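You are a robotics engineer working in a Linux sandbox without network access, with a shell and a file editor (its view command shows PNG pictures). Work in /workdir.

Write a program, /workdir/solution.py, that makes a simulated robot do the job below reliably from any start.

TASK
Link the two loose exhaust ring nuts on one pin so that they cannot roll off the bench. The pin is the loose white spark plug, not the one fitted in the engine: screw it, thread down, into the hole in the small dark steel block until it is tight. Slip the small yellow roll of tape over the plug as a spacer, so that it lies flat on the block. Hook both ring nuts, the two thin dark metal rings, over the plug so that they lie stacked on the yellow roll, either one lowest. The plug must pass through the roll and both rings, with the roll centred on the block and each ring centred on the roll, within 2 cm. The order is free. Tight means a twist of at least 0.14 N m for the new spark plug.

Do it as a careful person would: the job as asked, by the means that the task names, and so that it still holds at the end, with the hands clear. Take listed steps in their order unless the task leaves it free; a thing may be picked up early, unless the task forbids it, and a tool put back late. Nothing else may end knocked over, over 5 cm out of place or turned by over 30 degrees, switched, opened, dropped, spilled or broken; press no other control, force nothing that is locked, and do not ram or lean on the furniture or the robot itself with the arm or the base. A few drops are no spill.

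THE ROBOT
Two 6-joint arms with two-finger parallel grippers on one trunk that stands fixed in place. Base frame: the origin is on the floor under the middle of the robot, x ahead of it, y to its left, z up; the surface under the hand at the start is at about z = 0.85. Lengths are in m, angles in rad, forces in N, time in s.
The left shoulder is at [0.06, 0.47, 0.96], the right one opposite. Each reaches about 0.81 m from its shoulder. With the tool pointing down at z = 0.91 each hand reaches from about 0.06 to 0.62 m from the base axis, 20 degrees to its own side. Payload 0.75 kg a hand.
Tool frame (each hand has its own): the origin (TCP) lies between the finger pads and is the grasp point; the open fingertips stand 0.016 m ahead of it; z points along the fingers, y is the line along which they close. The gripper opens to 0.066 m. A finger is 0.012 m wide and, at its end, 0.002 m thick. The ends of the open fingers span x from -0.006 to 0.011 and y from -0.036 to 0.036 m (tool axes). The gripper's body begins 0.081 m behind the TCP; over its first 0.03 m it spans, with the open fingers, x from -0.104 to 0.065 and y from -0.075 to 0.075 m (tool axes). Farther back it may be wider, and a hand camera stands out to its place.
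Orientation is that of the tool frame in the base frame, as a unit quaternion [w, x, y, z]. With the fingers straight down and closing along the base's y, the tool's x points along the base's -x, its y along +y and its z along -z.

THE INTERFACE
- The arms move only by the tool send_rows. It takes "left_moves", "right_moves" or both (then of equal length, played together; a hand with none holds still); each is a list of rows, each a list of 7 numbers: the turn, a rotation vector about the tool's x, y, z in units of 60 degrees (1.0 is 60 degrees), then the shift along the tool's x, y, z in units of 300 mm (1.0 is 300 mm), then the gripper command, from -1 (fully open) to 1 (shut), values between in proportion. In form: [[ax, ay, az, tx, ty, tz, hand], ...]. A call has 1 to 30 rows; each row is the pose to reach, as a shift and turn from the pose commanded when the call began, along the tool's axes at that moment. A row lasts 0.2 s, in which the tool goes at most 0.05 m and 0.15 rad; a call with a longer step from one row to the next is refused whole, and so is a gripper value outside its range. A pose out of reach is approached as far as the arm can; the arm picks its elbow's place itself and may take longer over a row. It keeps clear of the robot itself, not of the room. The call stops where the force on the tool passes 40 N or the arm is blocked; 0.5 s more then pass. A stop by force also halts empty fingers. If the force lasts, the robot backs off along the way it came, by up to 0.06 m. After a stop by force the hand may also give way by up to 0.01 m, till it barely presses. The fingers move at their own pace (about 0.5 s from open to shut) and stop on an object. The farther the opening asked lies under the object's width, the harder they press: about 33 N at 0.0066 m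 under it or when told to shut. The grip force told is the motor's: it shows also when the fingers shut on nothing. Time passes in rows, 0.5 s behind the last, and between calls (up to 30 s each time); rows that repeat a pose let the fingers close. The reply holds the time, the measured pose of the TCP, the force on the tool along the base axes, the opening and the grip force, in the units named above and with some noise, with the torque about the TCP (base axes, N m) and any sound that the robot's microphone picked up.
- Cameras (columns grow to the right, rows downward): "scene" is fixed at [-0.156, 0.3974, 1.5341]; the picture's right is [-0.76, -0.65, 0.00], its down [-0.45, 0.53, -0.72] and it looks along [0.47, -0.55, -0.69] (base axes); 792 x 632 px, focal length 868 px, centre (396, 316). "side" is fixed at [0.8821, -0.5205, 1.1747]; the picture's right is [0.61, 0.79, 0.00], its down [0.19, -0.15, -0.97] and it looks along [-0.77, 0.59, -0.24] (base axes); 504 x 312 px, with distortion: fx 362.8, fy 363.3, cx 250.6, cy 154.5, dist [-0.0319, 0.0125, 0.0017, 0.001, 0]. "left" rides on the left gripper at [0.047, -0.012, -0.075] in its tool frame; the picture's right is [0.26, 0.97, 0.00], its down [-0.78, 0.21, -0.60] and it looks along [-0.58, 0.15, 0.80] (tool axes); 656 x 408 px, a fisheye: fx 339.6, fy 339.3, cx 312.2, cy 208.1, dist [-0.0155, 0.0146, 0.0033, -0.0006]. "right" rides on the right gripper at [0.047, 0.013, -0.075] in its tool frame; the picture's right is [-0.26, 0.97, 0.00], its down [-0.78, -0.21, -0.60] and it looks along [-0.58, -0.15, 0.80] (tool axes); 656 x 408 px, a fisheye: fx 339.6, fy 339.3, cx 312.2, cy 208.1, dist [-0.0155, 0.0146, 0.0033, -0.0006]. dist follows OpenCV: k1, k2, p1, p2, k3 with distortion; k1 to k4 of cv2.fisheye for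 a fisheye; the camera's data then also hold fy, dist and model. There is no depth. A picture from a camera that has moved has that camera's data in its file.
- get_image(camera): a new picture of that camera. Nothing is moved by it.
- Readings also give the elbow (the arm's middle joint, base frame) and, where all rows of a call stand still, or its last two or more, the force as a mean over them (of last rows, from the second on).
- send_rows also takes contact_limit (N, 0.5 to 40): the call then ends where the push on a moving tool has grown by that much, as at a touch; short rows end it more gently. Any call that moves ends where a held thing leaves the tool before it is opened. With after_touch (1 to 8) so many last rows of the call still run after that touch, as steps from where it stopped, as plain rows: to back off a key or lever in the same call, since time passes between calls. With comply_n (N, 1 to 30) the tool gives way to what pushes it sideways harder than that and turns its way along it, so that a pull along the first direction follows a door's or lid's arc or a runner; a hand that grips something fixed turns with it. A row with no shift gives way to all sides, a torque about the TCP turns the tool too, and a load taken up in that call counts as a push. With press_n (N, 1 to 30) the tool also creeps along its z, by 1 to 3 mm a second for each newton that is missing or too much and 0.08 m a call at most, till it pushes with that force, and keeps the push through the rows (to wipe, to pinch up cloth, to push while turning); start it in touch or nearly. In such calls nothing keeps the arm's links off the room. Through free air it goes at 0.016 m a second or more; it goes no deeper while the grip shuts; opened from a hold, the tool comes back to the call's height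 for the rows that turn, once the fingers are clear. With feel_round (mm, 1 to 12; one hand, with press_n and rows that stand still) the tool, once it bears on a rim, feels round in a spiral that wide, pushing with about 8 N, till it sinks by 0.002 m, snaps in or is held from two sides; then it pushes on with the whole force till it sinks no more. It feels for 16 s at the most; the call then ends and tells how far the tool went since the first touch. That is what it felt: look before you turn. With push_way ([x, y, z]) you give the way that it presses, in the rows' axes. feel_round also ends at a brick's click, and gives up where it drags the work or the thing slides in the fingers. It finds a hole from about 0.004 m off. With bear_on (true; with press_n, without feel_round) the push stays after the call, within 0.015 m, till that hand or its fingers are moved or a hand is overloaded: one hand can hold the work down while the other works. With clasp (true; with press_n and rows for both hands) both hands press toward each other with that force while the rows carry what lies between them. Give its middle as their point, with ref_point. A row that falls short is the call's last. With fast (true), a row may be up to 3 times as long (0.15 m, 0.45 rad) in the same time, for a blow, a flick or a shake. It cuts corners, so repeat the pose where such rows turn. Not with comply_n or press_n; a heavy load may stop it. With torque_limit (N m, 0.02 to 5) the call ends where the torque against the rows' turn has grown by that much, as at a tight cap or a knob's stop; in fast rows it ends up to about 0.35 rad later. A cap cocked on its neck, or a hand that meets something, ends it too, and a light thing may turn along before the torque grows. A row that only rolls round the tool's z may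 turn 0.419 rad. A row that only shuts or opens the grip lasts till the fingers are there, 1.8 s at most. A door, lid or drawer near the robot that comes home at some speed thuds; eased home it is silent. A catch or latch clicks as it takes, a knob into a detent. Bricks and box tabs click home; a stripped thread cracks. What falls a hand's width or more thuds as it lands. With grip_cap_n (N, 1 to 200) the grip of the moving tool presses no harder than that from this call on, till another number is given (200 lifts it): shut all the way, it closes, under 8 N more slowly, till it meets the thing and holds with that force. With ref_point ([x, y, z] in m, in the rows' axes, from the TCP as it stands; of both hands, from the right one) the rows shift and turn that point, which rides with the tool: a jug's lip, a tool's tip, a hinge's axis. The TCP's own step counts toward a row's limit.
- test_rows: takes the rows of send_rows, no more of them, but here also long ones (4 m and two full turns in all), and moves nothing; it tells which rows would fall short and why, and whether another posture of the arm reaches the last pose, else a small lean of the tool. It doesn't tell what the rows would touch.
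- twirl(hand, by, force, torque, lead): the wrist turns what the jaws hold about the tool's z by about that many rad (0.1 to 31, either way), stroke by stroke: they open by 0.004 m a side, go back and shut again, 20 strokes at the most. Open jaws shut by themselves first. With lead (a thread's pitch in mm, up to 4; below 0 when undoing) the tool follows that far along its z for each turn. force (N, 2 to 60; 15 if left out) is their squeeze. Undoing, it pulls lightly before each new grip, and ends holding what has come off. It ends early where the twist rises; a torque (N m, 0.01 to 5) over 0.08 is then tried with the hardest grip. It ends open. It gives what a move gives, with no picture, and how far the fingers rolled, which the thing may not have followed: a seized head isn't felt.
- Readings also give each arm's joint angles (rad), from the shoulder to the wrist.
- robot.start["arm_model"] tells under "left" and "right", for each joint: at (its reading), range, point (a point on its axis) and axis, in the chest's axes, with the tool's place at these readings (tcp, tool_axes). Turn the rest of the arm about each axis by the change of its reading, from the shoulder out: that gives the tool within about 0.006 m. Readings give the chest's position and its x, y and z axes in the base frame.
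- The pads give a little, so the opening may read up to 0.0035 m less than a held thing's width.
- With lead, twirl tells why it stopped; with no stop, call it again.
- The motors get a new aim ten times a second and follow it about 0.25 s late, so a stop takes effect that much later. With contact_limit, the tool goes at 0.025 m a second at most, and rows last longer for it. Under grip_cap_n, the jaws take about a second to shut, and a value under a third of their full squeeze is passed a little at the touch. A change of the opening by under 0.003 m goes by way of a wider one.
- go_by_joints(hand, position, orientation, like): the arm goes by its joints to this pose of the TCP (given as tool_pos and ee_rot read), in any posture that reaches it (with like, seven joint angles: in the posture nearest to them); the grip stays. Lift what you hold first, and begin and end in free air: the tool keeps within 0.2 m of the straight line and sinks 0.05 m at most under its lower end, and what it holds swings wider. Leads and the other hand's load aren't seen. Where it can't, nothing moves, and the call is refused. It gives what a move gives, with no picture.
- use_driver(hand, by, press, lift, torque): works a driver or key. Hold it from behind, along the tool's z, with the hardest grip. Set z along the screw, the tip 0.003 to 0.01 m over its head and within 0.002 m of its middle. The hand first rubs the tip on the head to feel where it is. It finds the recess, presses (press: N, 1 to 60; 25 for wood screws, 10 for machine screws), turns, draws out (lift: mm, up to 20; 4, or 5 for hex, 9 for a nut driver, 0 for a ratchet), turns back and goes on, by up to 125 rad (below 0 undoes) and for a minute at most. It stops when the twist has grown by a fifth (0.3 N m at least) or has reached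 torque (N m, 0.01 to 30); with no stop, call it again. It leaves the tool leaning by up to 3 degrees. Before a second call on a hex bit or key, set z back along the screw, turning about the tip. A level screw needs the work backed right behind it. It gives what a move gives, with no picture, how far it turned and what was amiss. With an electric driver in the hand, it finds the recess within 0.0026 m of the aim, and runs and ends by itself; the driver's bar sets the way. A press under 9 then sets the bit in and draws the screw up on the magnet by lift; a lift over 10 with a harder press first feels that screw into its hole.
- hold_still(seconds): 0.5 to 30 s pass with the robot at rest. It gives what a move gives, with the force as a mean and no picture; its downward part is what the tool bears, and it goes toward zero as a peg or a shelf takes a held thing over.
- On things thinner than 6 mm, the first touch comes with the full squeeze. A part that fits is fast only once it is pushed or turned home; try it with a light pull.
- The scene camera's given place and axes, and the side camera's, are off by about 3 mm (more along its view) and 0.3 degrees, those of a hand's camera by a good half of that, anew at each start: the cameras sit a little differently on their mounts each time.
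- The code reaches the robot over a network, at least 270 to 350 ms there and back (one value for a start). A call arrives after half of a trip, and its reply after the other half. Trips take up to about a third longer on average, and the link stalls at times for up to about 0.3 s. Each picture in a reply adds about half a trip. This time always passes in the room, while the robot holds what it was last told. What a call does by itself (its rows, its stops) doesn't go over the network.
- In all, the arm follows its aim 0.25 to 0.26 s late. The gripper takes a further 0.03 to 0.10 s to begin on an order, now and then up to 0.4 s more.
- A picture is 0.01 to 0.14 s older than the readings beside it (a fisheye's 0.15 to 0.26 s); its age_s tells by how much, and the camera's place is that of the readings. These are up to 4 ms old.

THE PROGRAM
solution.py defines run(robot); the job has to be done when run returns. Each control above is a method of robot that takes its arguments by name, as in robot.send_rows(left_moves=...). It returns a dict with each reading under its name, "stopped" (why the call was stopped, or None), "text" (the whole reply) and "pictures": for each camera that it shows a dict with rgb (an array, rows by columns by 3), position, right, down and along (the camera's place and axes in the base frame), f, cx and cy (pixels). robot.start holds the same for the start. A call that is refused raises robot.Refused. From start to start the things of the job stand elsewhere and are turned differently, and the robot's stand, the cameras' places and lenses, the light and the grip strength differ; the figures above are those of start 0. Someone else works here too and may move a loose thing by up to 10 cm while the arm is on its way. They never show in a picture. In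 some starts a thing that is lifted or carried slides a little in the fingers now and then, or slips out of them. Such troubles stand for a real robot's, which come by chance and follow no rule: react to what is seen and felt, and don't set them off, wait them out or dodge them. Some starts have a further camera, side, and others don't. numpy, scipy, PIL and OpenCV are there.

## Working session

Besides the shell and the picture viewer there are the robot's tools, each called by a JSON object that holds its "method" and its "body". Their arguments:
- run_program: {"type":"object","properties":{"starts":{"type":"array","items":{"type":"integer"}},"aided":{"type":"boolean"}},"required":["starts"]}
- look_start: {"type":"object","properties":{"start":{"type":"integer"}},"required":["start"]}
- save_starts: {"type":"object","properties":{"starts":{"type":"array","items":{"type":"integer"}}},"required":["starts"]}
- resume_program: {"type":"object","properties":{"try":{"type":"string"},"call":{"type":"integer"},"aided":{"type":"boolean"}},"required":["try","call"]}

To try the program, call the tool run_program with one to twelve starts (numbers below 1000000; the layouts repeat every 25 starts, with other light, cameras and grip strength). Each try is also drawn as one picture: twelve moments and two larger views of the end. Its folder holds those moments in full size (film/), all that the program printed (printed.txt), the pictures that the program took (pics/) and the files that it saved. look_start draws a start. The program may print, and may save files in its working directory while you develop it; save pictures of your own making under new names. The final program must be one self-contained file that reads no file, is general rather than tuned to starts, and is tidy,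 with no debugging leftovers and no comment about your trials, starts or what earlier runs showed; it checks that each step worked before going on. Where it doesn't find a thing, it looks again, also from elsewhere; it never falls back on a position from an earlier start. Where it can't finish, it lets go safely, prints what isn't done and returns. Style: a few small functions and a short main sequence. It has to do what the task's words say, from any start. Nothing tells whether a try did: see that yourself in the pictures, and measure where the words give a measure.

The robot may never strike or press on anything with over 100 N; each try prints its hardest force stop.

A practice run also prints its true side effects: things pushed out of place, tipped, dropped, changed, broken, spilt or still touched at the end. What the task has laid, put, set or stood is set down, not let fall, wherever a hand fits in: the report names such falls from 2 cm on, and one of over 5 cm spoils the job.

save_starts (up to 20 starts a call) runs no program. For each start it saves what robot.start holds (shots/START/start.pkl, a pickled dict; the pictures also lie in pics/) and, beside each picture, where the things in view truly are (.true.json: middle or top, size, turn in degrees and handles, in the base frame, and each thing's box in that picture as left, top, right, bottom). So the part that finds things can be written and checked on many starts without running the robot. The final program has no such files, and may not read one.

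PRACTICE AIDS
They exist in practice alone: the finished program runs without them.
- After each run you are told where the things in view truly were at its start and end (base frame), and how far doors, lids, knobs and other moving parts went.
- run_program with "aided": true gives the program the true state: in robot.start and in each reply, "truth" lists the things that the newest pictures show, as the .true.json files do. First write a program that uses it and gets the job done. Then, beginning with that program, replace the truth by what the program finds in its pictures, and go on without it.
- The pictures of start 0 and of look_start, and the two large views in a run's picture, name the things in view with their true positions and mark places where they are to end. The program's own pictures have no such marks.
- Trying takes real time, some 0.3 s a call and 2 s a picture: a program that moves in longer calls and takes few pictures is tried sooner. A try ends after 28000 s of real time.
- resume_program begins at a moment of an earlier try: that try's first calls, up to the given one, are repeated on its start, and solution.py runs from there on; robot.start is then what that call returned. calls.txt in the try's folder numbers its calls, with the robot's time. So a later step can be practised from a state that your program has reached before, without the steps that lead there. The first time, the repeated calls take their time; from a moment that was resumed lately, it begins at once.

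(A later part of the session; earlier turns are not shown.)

```bash
cd /workdir/dev; cat p4_plan.py
```

```text
# ---------------------------------------------------------------- what the robot knows

class Thing:
    """A loose thing: its looks and measures, how the fingers take it, and the pose of its foot (p is None if unknown)."""

    def __init__(self, name, shape, sure, radius, height, hold=None, width=None, opening=None, deeper=0):
        self.name, self.shape, self.sure, self.radius, self.height = name, shape, sure, radius, height
        self.hold, self.width, self.opening, self.deeper = hold, width, opening, deeper
        self.lies, self.R, self.p = shape is LYING_PLUG, np.eye(3), None


class Job:
    def __init__(self, robot):
        self.arms = [Arm(robot, "left"), Arm(robot, "right")]
        self.block = Thing("block", HOLE, 0.69, 0.046, 0.022)
        self.plug = Thing("plug", PLUG, 0.49, 0.012, 0.073, 0.022, 0.020, 0.040, 0.008)
        self.fallen = Thing("fallen plug", LYING_PLUG, 0.56, 0.04, 0.022, 0.003, 0.011, 0.03)
        self.tape = Thing("tape", TAPE, 0.52, 0.031, 0.019, 0.005, 0.060, JAW)
        self.rings = [Thing("ring", RING, 0.55, 0.0215, 0.008, 0.0035, 0.042, 0.055) for _ in range(2)]
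        self.things = [self.block, self.plug, self.fallen, self.tape, *self.rings]
        self.room, self.places, self.plug_home = None, None, None
        self.inserted, self.tight, self.stack = False, False, [self.block]

    def known(self, but=None):
        return [thing for thing in self.things if thing.p is not None and thing is not but]

    def top(self):
        """The middle of the stack's upper face."""
        return self.block.p + sum(thing.height for thing in self.stack) * UP

    def follow_plug(self):
        height = BENCH
        for thing in self.stack:
            thing.p = np.r_[self.plug.p[:2], height]
            height += thing.height

    def places_off(self, things, margin=None):
        """The open places that are not those of the things; with a margin, those that far from their rims."""
        apart = [np.linalg.norm(self.places - thing.p[:2], axis=1) > (thing.radius + margin if margin else 0.025) for thing in things]
        return self.places[np.all([np.ones(len(self.places), bool), *apart], 0)]

    def places_round(self, thing, reach, others=()):
        """The open places within reach of a thing, but for those of the others."""
        places = self.places_off([other for other in others if other in self.known(but=thing)])
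        return places[np.linalg.norm(places - thing.p[:2], axis=1) < reach]

    def clearing(self):
        """A place with room for the lying plug, near where it stood at first."""
        places = self.places_off(self.known(but=self.fallen), 0.06)
        return np.r_[places[np.linalg.norm(places - self.plug_home, axis=1).argmin()], BENCH]

    def map_room(self, heights):
        """Keep how far each cell of ROOM is from what stands on the bench, leaving out the loose things."""
        cells = np.stack(np.meshgrid(*(edges[1:] - CELL / 2 for edges in ROOM[:2]), indexing="ij"), -1)
        for thing in self.known():
            near = np.linalg.norm(cells - thing.p[:2], axis=-1) < thing.radius + 0.025
            heights = np.where(near & (heights < thing.p[2] + thing.height + 0.025), BENCH, heights)
        solid = (ROOM[2][:-1] < heights[..., None]) & (heights[..., None] > BENCH + 0.022)
        self.room = ndimage.distance_transform_edt(~solid, CELL)


# ---------------------------------------------------------------- choosing poses

def hand_points(arm, opening):
    """Points on the hand and what it holds (tool frame), and the room that each should have."""
    finger = np.linspace(FINGER[:2].mean(0), FINGER, 4)[1:].reshape(-1, 3)
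    finger = np.vstack([FINGER[:3], finger]) + [0, opening / 2, 0]
    body = np.vstack([np.stack(np.meshgrid(*box), -1).reshape(-1, 3) for box in BODY])
    points = [finger, finger * [1, -1, 1]]
    if arm.held:
        points.append(arcs(arm.held.radius, 0, 2).reshape(-1, 3) @ arm.held_R.T + arm.held_p)
    slim = np.vstack(points)
    return np.vstack([slim, body]), np.repeat([0.015, 0.04], [len(slim), len(body)])


def risk(job, arm, R, p, opening, work=None, near=None):
    """Joint positions for tool poses and how risky each is: stretched, twisted, or close to anything but the work."""
    q = arm.reach(R, p) if near is None else arm.solve(R, p, near)
    points, margins = hand_points(arm, opening)
    hand = p[:, None] + points @ R.swapaxes(1, 2)
    wrist = p - 0.2 * R[..., 2]
    forearm = np.linspace(wrist, arm.shoulder, 12, axis=1)[:, :8]
    cells = (np.hstack([hand, forearm]) - [edges[0] for edges in ROOM]) / CELL - 0.5
    room = [ndimage.map_coordinates(job.room, cells.transpose(2, 0, 1), order=1, mode="nearest") / np.r_[margins, [0.08] * 8],
            (hand[:, margins > 0.02, 2] - BENCH) / 0.025, abs(q[:, 4:5]) / 0.4]
    for thing in job.known(but=arm.held):
        if work is None or not thing.lies and np.linalg.norm((thing.p - work)[:2]) > 0.015:
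            aside = np.linalg.norm((hand - thing.p)[..., :2], axis=-1) - thing.radius
            above = hand[..., 2] - thing.p[2] - thing.height
            room.append(np.hypot(aside.clip(0), above.clip(0)) / margins)
    stretch = np.linalg.norm(wrist - arm.shoulder, axis=1)
    cost = 16 * np.sqrt(((1 - np.hstack(room)).clip(0) ** 4).sum(1)) + ((stretch - 0.55).clip(0) / 0.025) ** 2 + (q[:, 5] / 1.5) ** 2
    reached = (stretch < 0.6) & (np.linalg.norm(arm.pose(q)[1] - p, axis=1) < 0.001)
    in_range = ((q > arm.range[:, 0] + 0.1) & (q < arm.range[:, 1] - 0.1)).all(1)
    return q, np.where(reached & in_range, cost, np.inf)


def rate(job, arm, work, stations, opening, leans=LEANS, headings=None):
    """Tool axes by lean and heading, and the risk of going with each through its stations round the work."""
    headings, leans = np.meshgrid(bearing(work - arm.shoulder)[0] + HEADINGS if headings is None else headings, leans)
    R = attitude(headings.ravel(), leans.ravel())
    costs = np.max([risk(job, arm, R, p, opening, work)[1] for p in stations(R)], 0)
    return R.reshape(*leans.shape, 3, 3), costs.reshape(leans.shape) + (leans / 35) ** 2


def safest(choices, doing):
    """The choice with the least risk, which each has as its first entry."""
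    cost, *choice = min(choices, key=lambda c: c[0])
    say("  choice", doing, "cost %.1f" % cost, describe(choice))
    if cost > TOO_RISKY:
        raise Setback(f"no hand can safely {doing}")
    return choice


def sweeps(R, costs, extras):
    """For each lean and each span of headings, at its extra cost: the least risk, and the axes at both ends."""
    for span, extra in extras.items():
        runs = np.lib.stride_tricks.sliding_window_view(costs, span + 1, 1).max(-1) + extra
        yield from ((runs[k, i], R[k, i + span], R[k, i]) for k, i in enumerate(runs.argmin(1)))


def grip_place(R, thing, foot):
    """The TCP at which fingers with the axes R hold the thing that stands at foot."""
    lowest = 0.004 * abs(R[..., 2, 2]) + 0.006 * abs(R[..., 2, 0])
    return foot + np.multiply.outer(thing.hold + lowest, UP) - 0.012 * R[..., 2]


def taking_stations(R, thing, foot):
    """Where the TCP looks at a thing, where it is just short of it, and where it grips it to carry it."""
    grip = grip_place(R, thing, foot) + thing.deeper * R[..., 2]
    ahead = unit(np.cross(R[..., 1], UP))
    return grip - 0.07 * R[..., 2], grip - 0.018 * ahead + 0.008 * UP, grip


def placing_stations(R, job, arm, thing):
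    """Where the TCP holds a thing above the block, the plug so that the hole shows, and where it lets go."""
    if thing is job.plug:
        above = job.top() - R @ [0.022, 0.012 * arm.sign, 0.052]
    else:
        above = grip_place(R, thing, job.block.p + 0.09 * UP)
    return above, taking_stations(R, thing, job.top())[2]


def viewing_station(R, job, arm):
    """Where the TCP is when the camera sees the stack at a slant, past the fingers and what they hold."""
    return job.block.p + 0.055 * UP - R @ [0.02, 0.1 * arm.sign, 0.09]


def rate_taking(job, arm, thing, foot, *attitudes):
    return rate(job, arm, foot, lambda R: taking_stations(R, thing, foot), thing.opening, *attitudes)


def grips(job, thing):
    """For each arm and lean: the least risk in taking a thing and bringing it to the block, and the axes to take it."""
    for arm in job.arms:
        R, taking = rate_taking(job, arm, thing, thing.p)
        placing = rate(job, arm, job.block.p, lambda R: placing_stations(R, job, arm, thing), thing.opening)[1]
        yield from ((taking[k].min() + placing[k].min(), arm, R[k, taking[k].argmin()], lean) for k, lean in enumerate(LEANS))


def righting_grips(job, thing, pose=None):
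    """Grips that lean toward the lying plug's thread: the risk, the axes to take it, and those to stand it up again."""
    (axes, foot), home = pose or (thing.R, thing.p), job.clearing()
    heading, pitch = bearing(axes[:, 0])
    for arm in job.arms:
        for way, lean in ((1, 45), (1, 38), (-1, -35), (-1, -25)):
            R, taking = rate_taking(job, arm, thing, foot, [lean], [heading + 180 * (way < 0)])
            axes, placing = rate(job, arm, home, lambda R: [home + 0.042 * UP - back * R[..., 2] for back in (0.012, 0.08)],
                                 thing.opening, [lean - way * (90 + pitch)])
            yield taking.min() + placing.min(), arm, R[0, 0], axes[0, placing.argmin()]


def laying_grips(job, thing):
    """Grips across the lying plug: the risk, the axes to take it, and those to lay it where it is easy to stand up."""
    (heading, pitch), home, headings = bearing(thing.R[:, 0]), job.clearing(), np.arange(0, 360, 20)
    righting = [min(grip[0] for grip in righting_grips(job, thing, (lying(new, 5), home))) for new in headings]
    for arm in job.arms:
        for way, lean in ((way, lean) for way in (1, -1) for lean in (-20, 0, 25, 45)):
            R, taking = rate_taking(job, arm, thing, thing.p, [lean], [heading + 180 * (way < 0)])
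            axes, placing = rate_taking(job, arm, thing, home, [lean - way * pitch], headings + 180 * (way < 0))
            yield taking.min() + (placing + righting).min(), arm, R[0, 0], axes[0, (placing + righting).argmin()]


def turning_sweeps(job):
    """For each arm: the risk of turning the plug about, and the axes where a stroke begins and ends."""
    for arm in job.arms:
        R, costs = rate(job, arm, job.plug.p, lambda R: [grip_place(R, job.plug, np.r_[job.plug.p[:2], z]) for z in (SEAT, MOUTH + 0.03)], job.plug.opening)
        for cost, first, last in sweeps(R, costs + 2 * (LEANS[:, None] > 0), {12: 0, 6: 2}):
            yield cost, arm, first, last


def travel(job, arm, R, p, opening=None):
    """Go to R, p by the joints, bowing up and toward the robot as far as that gives more room."""
    share = np.linspace(0, 1, 13)[:, None]
    direct = arm.q + (arm.reach(R, p) - arm.q) * share
    axes, places = arm.pose(direct)
    ways = [risk(job, arm, axes, places + np.sin(np.pi * share) * bow, arm.gap, near=direct) for bow in BOWS]
    best = np.argmin([costs.clip(0, 100).sum() + 30 * np.linalg.norm(bow) for (_, costs), bow in zip(ways, BOWS)])
    say("  travel", arm.side, "bow", best, "risk %.1f" % ways[best][1].max()) if ways[best][1].max() > 8 else None
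    path = ways[best][0]
    arm.plan([*path[1:], path[-1]], opening)
    arm.go()
```

```bash
cd /workdir/dev; cat p5_do.py
```

```text
# ---------------------------------------------------------------- looking

def fly(job, arm, R, p):
    """Go to a pose high above the bench: straight, as long as there is no map to go by."""
    if job.room is None:
        arm.move(R, p, 0.035)
    else:
        travel(job, arm, R, p, JAW)


def park(job, arm):
    if np.linalg.norm(arm.pose()[1] - PARK[arm.side]) > 0.04:
        fly(job, arm, attitude(0, 0), PARK[arm.side])


def take_turn(job, arm):
    for other in job.arms:
        if other is not arm:
            park(job, other)


def survey(job, shift):
    """Pictures of the bench from many sides, by one hand after the other."""
    shots = []
    for arm in job.arms:
        take_turn(job, arm)
        for *place, heading, lean in SURVEY[arm.side]:
            fly(job, arm, attitude(heading, lean), np.add(place, shift))
            shots.append(arm.look())
    return shots


def spot(thing, shots, *searches):
    """Make each search for a thing and keep the best find, if it is a sure one; tells whether it was."""
    finds = [search(thing, shots, *where) for where in searches]
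    say("  search", thing.name, [(np.round(p, 4), np.round(bearing(R[:, 0])), round(score, 2)) for R, p, score in finds])
    R, p, score = max(finds, key=lambda find: find[2])
    if score > thing.sure:
        thing.R, thing.p = R, p
    return score > thing.sure


def spot_block(job, shots):
    """Find the block by its hole, or else by the plug that stands in it."""
    plug = job.plug
    if job.tight or not spot(job.block, shots, (job.places, [BENCH])):
        spot(plug, shots, (job.places, [SEAT] if job.tight else np.linspace(BENCH, MOUTH, 6)))
    job.inserted = plug.p is not None and plug.p[2] > SEAT - 0.003
    if job.inserted:
        plug.p[2] = np.clip(plug.p[2] - PITCH, SEAT, MOUTH)
        job.follow_plug()
    elif job.tight or job.block.p is None:
        raise Setback("the block is not to be seen")


def spot_plug(job, shots):
    """Find the loose plug where it stands, or where it lies or leans near the block."""
    near, on_block = job.places_round(job.block, 0.08), [BENCH + job.block.height]
    if not (spot(job.plug, shots, (job.places, [BENCH]), (near, on_block)) or
            spot(job.fallen, shots, (job.places_round(job.block, 0.27, job.rings), [BENCH]), (near, on_block),
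                 (near, [BENCH + 0.007, BENCH + 0.011], [-20, 25]))):
        raise Setback("the plug is not to be seen")


def spot_things(job, shots):
    """Find the things where they stand or have fallen: on the bench, or on one another."""
    for thing in job.things[1:]:
        thing.p = None
    spot_block(job, shots)
    raised = [BENCH + thing.height for thing in (job.block, job.tape, job.rings[0])]
    for thing in (job.tape, *job.rings):
        if thing not in job.stack and not spot(thing, shots, (job.places_off(job.known()), [BENCH])):
            spot(thing, shots, (job.places_off([job.block]), raised))
    if not job.inserted:
        spot_plug(job, shots)


def take_stock(job, attempt):
    """Find the things, at each attempt from other places. The first pictures also calibrate the arms and give the map."""
    shots = survey(job, 0.02 * np.array([np.cos(2 * attempt) - 1, np.sin(2 * attempt), 0]))
    if job.room is not None:
        return spot_things(job, shots)
    calibrate(job.arms, shots)
    heights, seen = height_map([surface_points(shot, shots) for shot in shots])
    job.places = open_places(heights, seen)
    spot_things(job, shots)
    job.map_room(heights)
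    job.plug_home = (job.fallen if job.plug.p is None else job.plug).p[:2].copy()


def confirm(job, thing, shots):
    """Find a thing anew in close pictures; tells whether it still is about where it was."""
    near = fit(thing.shape, shots, thing.R, thing.p, (0.003, 0.003, 0), (0, 0, 0.07 * thing.lies))
    far = search(thing, shots, job.places_round(thing, 0.12, job.rings if thing in job.rings else []), [thing.p[2]])
    moved = far[2] > max(near[2] + 0.1, 0.85 * thing.sure)
    say("  confirm", thing.name, np.round((near[1] - thing.p) * 1e3, 1), "%.2f" % near[2], "far", np.round((far[1] - thing.p) * 1e3), "%.2f" % far[2], "MOVED" * int(moved))
    if near[2] < 0.6 * thing.sure and not moved:
        raise Setback(f"the {thing.name} is not where it was")
    thing.R, thing.p, _ = far if moved else near
    return not moved


def see_stack(job, arm):
    """Find the plug in the block anew, at a slant from two sides; tells the pictures."""
    for _ in range(3):
        R, costs = rate(job, arm, job.block.p, lambda R: [viewing_station(R, job, arm)], arm.gap)
        views, shots = safest(sweeps(R, costs, {6: 0, 3: 6}), "look at the block"), []
        for axes in sorted(views, key=lambda axes: -np.trace(axes.T @ arm.pose()[0])):
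            travel(job, arm, axes, viewing_station(axes, job, arm))
            shots.append(arm.look())
        stayed = confirm(job, job.plug, shots)
        job.follow_plug()
        if stayed:
            return shots
    raise Setback("the block keeps moving")


def check_hold(arm, shot):
    """See how the held thing sits in the fingers now."""
    thing, (R, p) = arm.held, arm.pose(shot.q)
    start = thing.shape, [shot], R @ arm.held_R, p + R @ arm.held_p
    level = np.column_stack([np.cross(R[:, 1], UP), R[:, 1], UP])
    still = fit(*start, (0.0007, 0.0004, 0.0003), (0.01, 0.01, 0), level, thing.hold)
    slid = fit(*start, (0.001, 0.0004, 0.004), (0.01, 0.03, 0), level, thing.hold)
    say("  hold", *[[np.round((R.T @ (f[1] - p) - arm.held_p) * 1e3, 1), np.round(np.degrees(np.cross(arm.held_R[:, 2], R.T @ f[0][:, 2]))), round(f[2], 2)] for f in (still, slid)], arm.gap)
    axes, foot, _ = slid if slid[2] > still[2] + 0.08 else still
    arm.held_R, arm.held_p = R.T @ axes, R.T @ (foot - p)


# ---------------------------------------------------------------- carrying

def upright(arm, R, foot):
    """The tool pose, near the axes R, in which the held thing stands upright at foot."""
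    axis = R @ arm.held_R[:, 2]
    R = turn(np.cross(axis, UP) / np.sinc(np.arccos(min(axis[2], 1)) / np.pi)) @ R
    return R, foot - R @ arm.held_p


def foot_of(arm):
    R, p = arm.pose()
    return p + R @ arm.held_p


def pick_up(job, thing, options=grips):
    """Take a thing with the safest of the grips; tells the arm, and how that grip is to put it down."""
    for _ in range(3):
        arm, R, placing = safest(options(job, thing), f"take the {thing.name}")
        take_turn(job, arm)
        travel(job, arm, R, taking_stations(R, thing, thing.p)[0], thing.opening)
        if confirm(job, thing, [arm.look()]):
            break
    else:
        raise Setback(f"the {thing.name} keeps moving")
    look, short, grip = taking_stations(R, thing, thing.p)
    arm.settle(R, short, 0.002)
    arm.settle(R, grip, step=0.01)
    arm.grip(0)
    rep(arm, R, grip, "  gripped")
    if abs(arm.gap - thing.width) > 0.004:
        raise Setback(f"the fingers have missed the {thing.name}")
    axes, p = arm.pose()
    arm.held, arm.held_R, arm.held_p = thing, axes.T @ thing.R, axes.T @ (thing.p - p) * [1, 0, 1]
    arm.held_gap, arm.origin = arm.gap, (R, thing.p)
    arm.plan(arm.line(R, grip + 0.02 * UP)[:-1])
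    arm.move(R, look)
    return arm, placing


def placing_axes(job, arm, lean):
    thing = arm.held
    R, costs = rate(job, arm, job.block.p, lambda R: placing_stations(R, job, arm, thing), thing.opening, [lean])
    return safest(zip(costs[0], R[0]), f"bring the {thing.name} to the block")[0]


def press_down(arm, R, foot, wobble=0):
    """Press the held thing lightly onto foot, circling wider and wider up to wobble; tells how low it got."""
    R, p = upright(arm, R, foot - 0.002 * UP)
    path = arm.line(R, p, 0.003)
    arm.plan(path[:-1])
    if wobble:
        angles = np.arange(1, 25) * np.pi / 4
        circles = np.c_[np.cos(angles), np.sin(angles), 0 * angles] * wobble * np.minimum(1, angles[:, None] / (4 * np.pi))
        arm.plan(arm.solve(R, p + circles, path[-1]), press=4)
    arm.plan(path[-1:] * 2, press=4)
    arm.go(free=False)
    say("  pressed", np.round((foot_of(arm) - foot) * 1e3, 2), wobble, arm.reply[arm.side + "_wrist_force"])
    return foot_of(arm)[2]


def let_go(arm, opening):
    """Ease the grip, so that the pads don't flick the thing, open the fingers and draw them back."""
    R, p = arm.pose()
    arm.held = None
    arm.grip(0, squeeze=1.5)
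    arm.grip(opening, squeeze=1.5)
    arm.move(R, p - 0.06 * R[:, 2])


def put_back(job, arm):
    """Lower the held thing to its origin step by step till it bears, as it may hang lower than it seems."""
    thing, (R, foot) = arm.held, arm.origin
    travel(job, arm, *upright(arm, R, foot + 0.05 * UP))
    check_hold(arm, arm.look())
    arm.settle(*upright(arm, R, foot + 0.045 * UP), 0.002)
    for height in np.arange(0.04, -0.012, -0.005):
        if press_down(arm, R, foot + height * UP) > foot[2] + height + 0.001:
            break
    thing.R, thing.p = upright(arm, R, foot)[0] @ arm.held_R, foot
    let_go(arm, thing.opening)


def clear_hands(job):
    """Bring both hands away from the work, empty."""
    for arm in job.arms:
        arm.rows = []
        R, p = arm.pose()
        if p[2] < BENCH + 0.1:
            if not arm.held:
                arm.grip(np.clip(arm.gap + 0.015, 0.04, JAW))
            arm.move(R, np.r_[p[:2], BENCH + 0.11], 0.015)
        if arm.held:
            put_back(job, arm)
    for arm in sorted(job.arms, key=lambda arm: arm.pose()[1][2]):
        park(job, arm)


# ---------------------------------------------------------------- the plug

def stand_up(job):
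    """Stand the fallen plug on a clear place. Where it lies awkwardly for that, it is first laid down there."""
    plug, fallen = job.plug, job.fallen
    if min(grip[0] for grip in righting_grips(job, fallen)) > 12:
        arm, R = pick_up(job, fallen, laying_grips)
        arm.origin = R, job.clearing()
        put_back(job, arm)
    arm, R = pick_up(job, fallen, righting_grips)
    arm.held_R, arm.held_p = arm.held_R @ TOPPLED, arm.held_p + arm.held_R @ LYING_PLUG.foot
    arm.held, arm.origin, fallen.p = plug, (R, job.clearing()), None
    put_back(job, arm)


def insert_plug(job):
    """Stand the plug in the block's hole, where it sinks a little lower than on the block's face."""
    arm, lean = pick_up(job, job.plug)
    for _ in range(3):
        R = placing_axes(job, arm, lean)
        travel(job, arm, R, placing_stations(R, job, arm, job.plug)[0])
        shot = arm.look()
        check_hold(arm, shot)
        if confirm(job, job.block, [shot]):
            break
    beside = job.top() + 0.018 * unit((foot_of(arm) - job.top()) * [1, 1, 0])
    arm.settle(*upright(arm, R, beside + 0.004 * UP), 0.002)
    face = press_down(arm, R, beside)
    arm.move(*upright(arm, R, beside + 0.005 * UP))
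    arm.settle(*upright(arm, R, job.top() + 0.003 * UP), 0.0007)
    say("  over hole", np.round((foot_of(arm) - job.top()) * 1e3, 2)); truth(arm)
    if not any(face - press_down(arm, R, job.top(), wobble) > 0.0009 for wobble in (0, 0.003, 0.005)):
        raise Setback("the plug has not found the hole")
    truth(arm)
    job.inserted, job.plug.p = True, np.r_[foot_of(arm)[:2], MOUTH]
    job.follow_plug()
    let_go(arm, job.plug.opening)


def swing(job, arm, R, span):
    """Joint positions, 15 degrees apart, that turn the tool from the axes R clockwise about the plug."""
    angles = np.linspace(0, span, round(span / np.radians(15)) + 1)
    axes = turn(-np.outer(angles, UP)) @ R
    places = grip_place(axes, job.plug, job.plug.p)
    first = arm.reach(R, places[0])
    return first + np.outer(angles, np.eye(6)[5]) if R[2, 2] < -0.999 else arm.solve(axes, places, first)


def pivot(before, after):
    """The upright axis about which the fingertips have turned between two poses of the tool."""
    start, end = (p[:2] + 0.012 * R[:2, 2] for R, p in (before, after))
    spin = turn(turn_vector(after[0] @ before[0].T) * UP)[:2, :2]
    return np.linalg.solve(np.eye(2) - spin, end - spin @ start)


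def stroke(job, arm, path, stepwise):
    """Grip the plug and turn it along the path, pressing so that the block stays; tells the twists felt on the way."""
    arm.grip(0)
    path, gripped = path + arm.q - path[0], arm.pose()
    arm.plan(path[:1], press=PRESS)
    for piece in path[1:, None] if stepwise else [path[1:]]:
        if abs(arm.gap - job.plug.width) > 0.003:
            raise Setback("the fingers have missed the plug's flats")
        arm.plan(piece, press=PRESS)
        arm.go(free=False)
        say("   stroke t", arm.reply["t"], "z %.1f" % ((job.plug.p[2] - SEAT) * 1e3), arm.reply[arm.side + "_wrist_torque"][2], arm.gap, np.round((arm.pose()[1] - arm.pose(piece[-1])[1]) * 1e3, 1), arm.reply[arm.side + "_wrist_force"])
        yield arm.reply[arm.side + "_wrist_torque"][2]
    say("   pivot", np.round((pivot(gripped, arm.pose()) - job.plug.p[:2]) * 1e3, 1), np.round(job.plug.p[:2], 4), [(t['centre'], t['yaw']) for t in arm.reply.get('truth', []) if t['name'] == 'spark plug stand'])
    job.plug.p[:2] += 0.5 * (pivot(gripped, arm.pose()) - job.plug.p[:2])


def turn_until_tight(job, arm, R, span):
    """Stroke after stroke, the last turn in small steps, till the twist has twice been TIGHT above its usual value."""
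    plug, usual, high = job.plug, [0.1] * 3, 0
    for _ in range(round(14 * 2 * np.pi / span)):
        arm.settle(R, grip_place(R, plug, plug.p), 0.002)
        closing_in = high > 0 or plug.p[2] < SEAT + 1.2 * PITCH
        for twist in stroke(job, arm, swing(job, arm, R, span), closing_in):
            high = high + 1 if twist > np.median(usual) + TIGHT else max(0, high - 0.25)
            if high > 1:
                return
            usual += [] if closing_in else [twist]
        plug.p[2] = max(SEAT, plug.p[2] - PITCH * span / (2 * np.pi))
        path = swing(job, arm, R, span)
        arm.plan([arm.q])
        arm.plan([arm.q], 0.034)
        arm.plan([*path[-2::-1], path[0]])
        arm.go()
    raise Setback("the plug does not get tight")


def screw_plug(job):
    plug = job.plug
    arm = safest(turning_sweeps(job), "turn the plug")[0]
    take_turn(job, arm)
    see_stack(job, arm)
    first, last = safest(((cost, *ends) for cost, own, *ends in turning_sweeps(job) if own is arm), "turn the plug")
    travel(job, arm, first, grip_place(first, plug, plug.p + 0.055 * UP), plug.opening)
    arm.settle(first, grip_place(first, plug, plug.p), step=0.015)
    turn_until_tight(job, arm, first, np.linalg.norm(turn_vector(first @ last.T)))
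    truth(arm)
    let_go(arm, plug.opening)
    seat = fit(plug.shape, see_stack(job, arm), plug.R, plug.p, (0.002, 0.002, 0.002))[1]
    say("  seat %.1f" % ((seat[2] - SEAT) * 1e3))
    if seat[2] > SEAT + 0.004:
        raise Setback("the plug is not down on its seat")
    job.tight, plug.p[2] = True, SEAT


# ---------------------------------------------------------------- the stack

def slip_over(job, thing):
    """Bring a thing over the plug and lay it on what is there; tells the arm."""
    arm, lean = pick_up(job, thing)
    check_hold(arm, see_stack(job, arm)[-1])
    R = placing_axes(job, arm, lean)
    travel(job, arm, *upright(arm, R, job.block.p + 0.1 * UP))
    check_hold(arm, arm.look())
    arm.settle(*upright(arm, R, job.block.p + 0.088 * UP), 0.002); truth(arm)
    arm.settle(*upright(arm, R, job.top() + 0.02 * UP), 0.0015)
    arm.settle(*upright(arm, R, job.top() + 0.001 * UP), 0.0012, 0.008); truth(arm)
    thing.p = foot_of(arm)
    let_go(arm, thing.opening)
    return arm


def stack(job, thing):
    """Add a thing to the stack, unless it has fallen onto it, and see that it lies there flat and centred."""
    if thing.p is None:
        arm = safest(turning_sweeps(job), "look at the block")[0]
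        take_turn(job, arm)
    else:
        arm = slip_over(job, thing)
    shots = see_stack(job, arm)
    R, p, score = fit(thing.shape, shots, np.eye(3), job.top(), (0.003, 0.003, 0.0005))
    say("  stacked", np.round((p - job.top()) * 1e3, 1), "%.2f" % score, "next level %.2f" % fit(RING, shots, np.eye(3), job.top() + thing.height * UP, (0.003, 0.003, 0.0005))[2])
    if score < 0.6 * thing.sure or np.linalg.norm(p - job.top()) > 0.012:
        raise Setback(f"the {thing.name} does not lie on the stack")
    job.stack.append(thing)
    job.follow_plug()


def next_ring(job):
    """Of the rings not yet stacked, one that is nowhere on the bench, or else the one that is easiest to take."""
    loose = [ring for ring in job.rings if ring not in job.stack]
    return min(loose, key=lambda ring: 0 if ring.p is None else min(grip[0] for grip in grips(job, ring)))


# ---------------------------------------------------------------- the job

def work(job):
    if job.fallen.p is not None:
        stand_up(job)
    if not job.inserted:
        insert_plug(job)
    if not job.tight:
        screw_plug(job)
    if job.tape not in job.stack:
        stack(job, job.tape)
    while len(job.stack) < 4:
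        stack(job, next_ring(job))


def run(robot):
    job = Job(robot)
    for attempt in range(ATTEMPTS):
        try:
            if attempt:
                clear_hands(job)
            stock(job, attempt)
            work(job)
            break
        except (Setback, robot.Refused) as setback:
            say("SETBACK", setback)
            print("Setback:", setback)
    try:
        clear_hands(job)
    except (Setback, robot.Refused) as setback:
        print("The hands may not be clear:", setback)
    steps = {"the plug is not tight in the block": job.tight, "the tape is not on the block": job.tape in job.stack,
             "the rings are not both on the tape": len(job.stack) == 4}
    print("Done." if all(steps.values()) else "Not done: " + "; ".join(step for step, done in steps.items() if not done))
```

```bash
cd /workdir/dev; cat dbg.py devwrap.py lib.py an63.py an64.py ed.py; echo ------; cat pl.py; echo -----; cat an71.py; ls; ls ../ ; ls cache
```

```text
# ---- practice-only helpers
import os, pickle
def heading_of(R): return round(float(np.degrees(np.arctan2(-R[0,1],R[1,1]))))
def describe(c): return [x.side if isinstance(x,Arm) else (heading_of(x),round(float(np.degrees(np.arcsin(-x[2,0]))))) if np.ndim(x)==2 else int(x) for x in c]
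def rep(a,R,p,tag=''):
    R1,p1=a.pose(); say(tag,'t',a.reply['t'],'miss',np.round((p1-p)*1e3,1),np.round(np.degrees(turn_vector(R1@R.T)),1),'gap',a.gap)
def tau(a):
    R,p,J=a.chain(a.q,0*a.error); return J.T@np.r_[a.reply[a.side+'_wrist_torque'],a.reply[a.side+'_wrist_force']]
def truth(a):
    if 'truth' not in a.robot.start: return
    o=a.robot.get_image(camera=a.side); T=o.get('truth',[]); c=a.pose()[1]
    say('      truth',[(t['name'].split()[-1],t['centre'],t.get('yaw'),t.get('tilt')) for t in T if t['name'] in('new spark plug','spark plug stand','insulating tape','exhaust ring nut') and np.linalg.norm((t['centre']-c)[:2])<0.05])
def stock(job,attempt):
    st=job.arms[0].robot.start; f='/workdir/dev/cache/%.5f_%.1f.pkl'%(st['pictures']['right']['position'][0],st['pictures']['right']['f'])
    if os.path.exists(f) and CACHE and attempt==0:
        errs,job.room,job.places,ps=pickle.load(open(f,'rb'))
        for a,e in zip(job.arms,errs): a.error=e
        for t,p in zip([job.block,job.plug,job.tape,*job.rings],ps): t.p=p
        job.plug_home=job.plug.p[:2].copy()
    else:
        take_stock(job,attempt)
    rec=([a.error for a in job.arms],job.room.astype(np.float32),job.places,[t.p for t in [job.block,job.plug,job.tape,*job.rings]])
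    pickle.dump(rec,open('bearings%s.pkl'%(attempt or ''),'wb'))
    if attempt==0 and not os.path.exists(f): pickle.dump(rec,open(f,'wb'))
CACHE=True

# ---- practice-only recorder
import pickle as _pk, builtins as _b, traceback as _tb, time as _time
def say(*a):
    with open("out.txt","a") as f: _b.print(*a,file=f)
class _Rec:
    def __init__(s,r): s._r=r; s.start=r.start; s.Refused=r.Refused; s.log=[('start',{},r.start)]
    def __getattr__(s,n):
        def f(**k):
            o=getattr(s._r,n)(**k); s.log.append((n,k,o)); return o
        return f
_run=run
def run(robot):
    np.set_printoptions(suppress=True,linewidth=200)
    r=_Rec(robot); t=_time.time()
    try: _run(r)
    except Exception: say(_tb.format_exc()[-500:])
    finally:
        say('real time',_time.time()-t); _pk.dump(r.log,open('log.pkl','wb'))
for f in('p1_core.py','p2_see.py','p3_map.py','p4_plan.py','p5_do.py','dbg.py'): exec(open('/workdir/dev/'+f).read())
import pickle,sys,os,time,warnings,glob
from mont import mont
warnings.simplefilter('ignore'); say=print
np.set_printoptions(suppress=True,linewidth=200,precision=4)
def load(run):
    """job, shots, calls: calls = (side, command, q, reply)"""
    log=pickle.load(open(f'/workdir/runs/{run}/log.pkl','rb'))
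    class R: start=log[0][2]
    job=Job(R); arms={a.side:a for a in job.arms}; st=R.start
    f=f'/workdir/runs/{run}/bearings.pkl'
    if not os.path.exists(f): f='/workdir/dev/cache_old/%.5f_%.1f.pkl'%(st['pictures']['right']['position'][0],st['pictures']['right']['f'])
    errs,job.room,job.places,ps=pickle.load(open(f,'rb'))
    for a,e in zip(job.arms,errs): a.error=e
    for t,p in zip([job.block,job.plug,job.tape,*job.rings],ps): t.p=p
    shots=[]; calls=[]
    for i,(n,k,o) in enumerate(log[1:]):
        if n=='get_image':
            if k['camera'] in arms:
                s=Shot(arms[k['camera']],o['pictures'][k['camera']]); s.truth=o.get('truth'); s.call=i+1; s.t=job.arms[0].reply['t']; s.gap=s.arm.gap; shots.append(s)
        elif 'left_tool_pos' in o:
            for a in job.arms:
                a.read(o); m=k.get(a.side+'_moves')
                if m:
                    R0,p0=a.nominal(a.command); m=np.array(m[-1])
                    a.command=a.q.copy() if o['stopped'] else a.solve(R0@turn(m[:3]*np.radians(60)),p0+R0@m[3:6]*0.3,a.q,0*a.error)
                    calls.append((a.side,a.command.copy(),a.q.copy(),tau(a),o))
    job.log=log
    return job,shots,calls
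def tr(truth,name): return [np.array(t['centre']) for t in truth if t['name']==name]
def draw(shape,shot,R,p,size=110,zoom=3):
    ax=R@shape.axis; p=p+R@shape.foot
    across=unit(np.cross(ax,shot.p-p)); axes=np.stack([np.cross(across,ax),across,ax],-1)
    uv=shot.pixels(shape.points@axes.T+p)[shape.outline]; c=(uv.reshape(-1,2).max(0)+uv.reshape(-1,2).min(0))/2
    M=np.array([[zoom,0,zoom*(size/2-c[0])],[0,zoom,zoom*(size/2-c[1])]],float)
    im=cv2.warpAffine((255*(shot.rgb[...,::-1]/255)**0.7).astype(np.uint8),M,(int(size*zoom),int(size*zoom)),flags=cv2.INTER_CUBIC)
    for u in uv.reshape(-1,2): cv2.circle(im,tuple(int(v) for v in (M@np.r_[u,1])*16),14,(0,0,255),-1,cv2.LINE_AA,4)
    return im
exec(open('lib.py').read())
run=sys.argv[1]; t0,t1=float(sys.argv[2]),float(sys.argv[3])
job,shots,calls=load(run); np.set_printoptions(precision=3)
for side,cmd,q,ta,o in calls:
    if t0<=o['t']<=t1:
        a=job.arms[side=='right']; R,p=a.pose(q); Rc,pc=a.pose(cmd)
        T={t['name']:t for t in o.get('truth',[])}; b=T.get('spark plug stand'); g=T.get('new spark plug')
        print(o['t'],side[0],'tip',np.round((p+0.012*R[:,2])*1e3,1),describe([R])[0],'cmd-q',np.round((cmd-q)*1e3).astype(int),'gap',o[side+'_finger_gap'],'F',o[side+'_wrist_force'],b and (b['centre'][:2],b['yaw']),g and (g['centre'][2],g['yaw']), np.round(q,2) if len(sys.argv)>4 else '')
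exec(open('lib.py').read())
run=sys.argv[1]; t0,t1=float(sys.argv[2]),float(sys.argv[3])
job,shots,calls=load(run); ims=[]
for s in shots:
    if t0<=s.t<=t1:
        im=(255*(s.rgb[...,::-1]/255)**0.8).astype(np.uint8).copy(); cv2.putText(im,'%d t%.0f'%(s.call,s.t),(5,20),0,0.6,(0,0,255),2); ims.append(im)
cv2.imwrite('/tmp/a.png',mont(ims[:9],3,int(sys.argv[4]) if len(sys.argv)>4 else 520)); print(len(ims))
def edit(name,pairs):
    s=open(name).read()
    for a,b in pairs:
        if isinstance(a,tuple):
            i=s.index(a[0]); j=s.index(a[1],i) if a[1] else len(s); s=s[:i]+b+s[j:]
        else:
            assert s.count(a)==1,a
            s=s.replace(a,b)
    open(name,'w').write(s)
------
exec(open('lib.py').read())
G=pickle.load(open('plugsets.pkl','rb'))
def mk(v,held,maskheld=False):
    s=Shot.__new__(Shot); s.__dict__.update(v)
    s.tone=np.log(cv2.GaussianBlur(s.rgb.astype(np.float32),(0,0),0.7)+12); s.tone[s.mask]=np.nan
    if held and maskheld and v['heldc']:
        r,h=(32,11) if held=='tape' else (23,5.5)
        pts=np.vstack([arcs(r,z,6).reshape(-1,3) for z in(-h,h)])*1e-3+v['heldc'][0]
        cv2.fillPoly(s.tone,[cv2.convexHull(s.pixels(pts).astype(np.int32))],(np.nan,)*3)
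    s.grey=s.tone.mean(-1); return s
G=[g for g in G if all(not v['heldc'] or np.linalg.norm((v['heldc'][0]-g['foot'])[:2])>0.03 for v in g['views']) and not(g['run']=='021_start71' and g['call']>450)]
OUT=[flanks(7, 1, 12), flanks(11, 21, 29), arcs(6.3, 33.4, 2, -80, 80), flanks(6.2, 35, 45), flanks(5.5, 49, 59),
               arcs(5.6, 61.7, 4), arcs(2.3, 63.7, 1, -70, 70), flanks(2.9, 69, 71), arcs(2.3, 73, 3)]
PL=[arcs(6.2, 39, 2, -50, 50), arcs(5.5, 51, 2, -50, 50), edges([(6, 0, 36), (5.5, 0, 58)], 2)]
DK=dict(hextop=arcs(7.7, 31, 2, -80, 80),termtop=arcs(1,73,1),hexside=arcs(10.5,25,2,-60,60),termside=edges([(2.5,0,65),(2.5,0,71)],1),shoulder=np.vstack([arcs(4.2,62.5,1,-90,-30),arcs(4.2,62.5,1,30,90)]),crimp=arcs(7.5,32,2,-70,70))
ALL=Shape(OUT,PL,list(DK.values()))
def feats(shots,p,reach):
    E=[];D=[]
    for shot in shots:
        foot=p; axis=np.broadcast_to(UP,p.shape)
        across = unit(np.cross(axis, shot.p - foot))
        uv = shot.pixels(ALL.points.reshape(-1, 3) @ np.stack([np.cross(across, axis), across, axis], 1) + foot[:, None])
        uv = np.ascontiguousarray(uv.reshape(len(p), -1, 4, 2).transpose(2, 1, 0, 3))
        along = np.gradient(uv.view(np.complex64), axis=0) + np.float32(1e-6)
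        normal = (along * (1j * reach / abs(along))).view(np.float32)
        steps = pick(shot.tone, uv + normal) - pick(shot.tone, uv - normal)
        step, noise = (v @ np.ones(3, np.float32) for v in (steps.mean(0) ** 2, steps.var(0)))
        edge = step / (step + 0.04 + 3 * noise)
        g=pick(shot.grey,uv).mean(0); pl=g[ALL.plain].mean(0); d=g[ALL.dark]; k=np.cumsum([0]+[len(v) for v in DK.values()])
        E.append(edge[~ALL.dark]); D.append(np.array([pl-d[a:b].mean(0) for a,b in zip(k,k[1:])]))
    return np.array(E,np.float16),np.array(D,np.float16)
-----
exec(open('an70.py').read().split("ev('now wp0'")[0])
W3=[1]*10+[0]*4+[1]*6
for name,parts in dict(a=[(cr+ts+hs)/3-sh],b=[(cr+ts+hs)/3-sh/2],c=[(2*cr+ts+2*hs)/5-sh/2],d=[(2*cr+tt+ts+2*hs)/6-sh/2],e=[(2*cr+tt+ts+2*hs)/6-sh],f=[(2*cr+2*hs+ts)/5-sh]).items():
    for wd in (0.4,0.25): ev(name+' W3 %.2f'%wd,parts=parts,scale=0.7,W=W3,wd=wd)
ev('edges W3',parts=[tt],wd=0,W=W3)
an1.py
an10.py
an11.py
an12.py
an13.py
an14.py
an15.py
an16.py
an17.py
an18.py
an19.py
an2.py
an20.py
an21.py
an22.py
an23.py
an24.py
an25.py
an26.py
an27.py
an28.py
an29.py
an3.py
an30.py
an31.py
an32.py
an33.py
an34.py
an35.py
an36.py
an4.py
an40.py
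an41.py
an42.py
an43.py
an44.py
an45.py
an46.py
an47.py
an48.py
an49.py
an5.py
an50.py
an51.py
an52.py
an53.py
an54.py
an55.py
an56.py
an57.py
an58.py
an59.py
an6.py
an60.py
an61.py
an62.py
an63.py
an64.py
an65.py
an66.py
an67.py
an68.py
an69.py
an7.py
an70.py
an71.py
an8.py
an9.py
ba.py
cache
cache_old
cal_0.21680_339.6.pkl
cal_0.22230_339.6.pkl
cal_0.22840_339.6.pkl
cal_0.22910_339.6.pkl
cal_0.23580_339.6.pkl
cal_0.24740_339.6.pkl
cal_0.25720_339.6.pkl
cal_0.34980_339.6.pkl
cam.py
crop.py
dbg.py
devwrap.py
e1.py
e2.py
e3.py
e4.py
e5.py
e6.py
ecommon.py
ed.py
explib.py
hm
kin.py
lib.py
m1.png
m2.png
mk.sh
mont.py
o1.txt
o2.txt
p1_core.old
p1_core.py
p1_core.v19
p2_see.old
p2_see.py
p2_see.v19
p3_map.py
p3_map.v19
p4_plan.old
p4_plan.py
p4_plan.v19
p5_do.old
p5_do.py
p5_do.v19
pl.py
plugfeats.pkl
plugsets.pkl
plugviews.pkl
pts_006_start17.pkl
pts_008_start3.pkl
pts_015_start0.pkl
pts_015_start12.pkl
pts_015_start14.pkl
pts_015_start20.pkl
pts_015_start6.pkl
pts_015_start9.pkl
replay.py
t_release.py
true_005_start11.pkl
true_005_start17.pkl
true_28.pkl
true_3.pkl
truth.py
__pycache__
dev
pics
runs
shots
solution.py
start0
0.21200_339.6.pkl
0.22150_339.6.pkl
0.22200_339.6.pkl
0.24020_339.6.pkl
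0.27010_339.6.pkl
```

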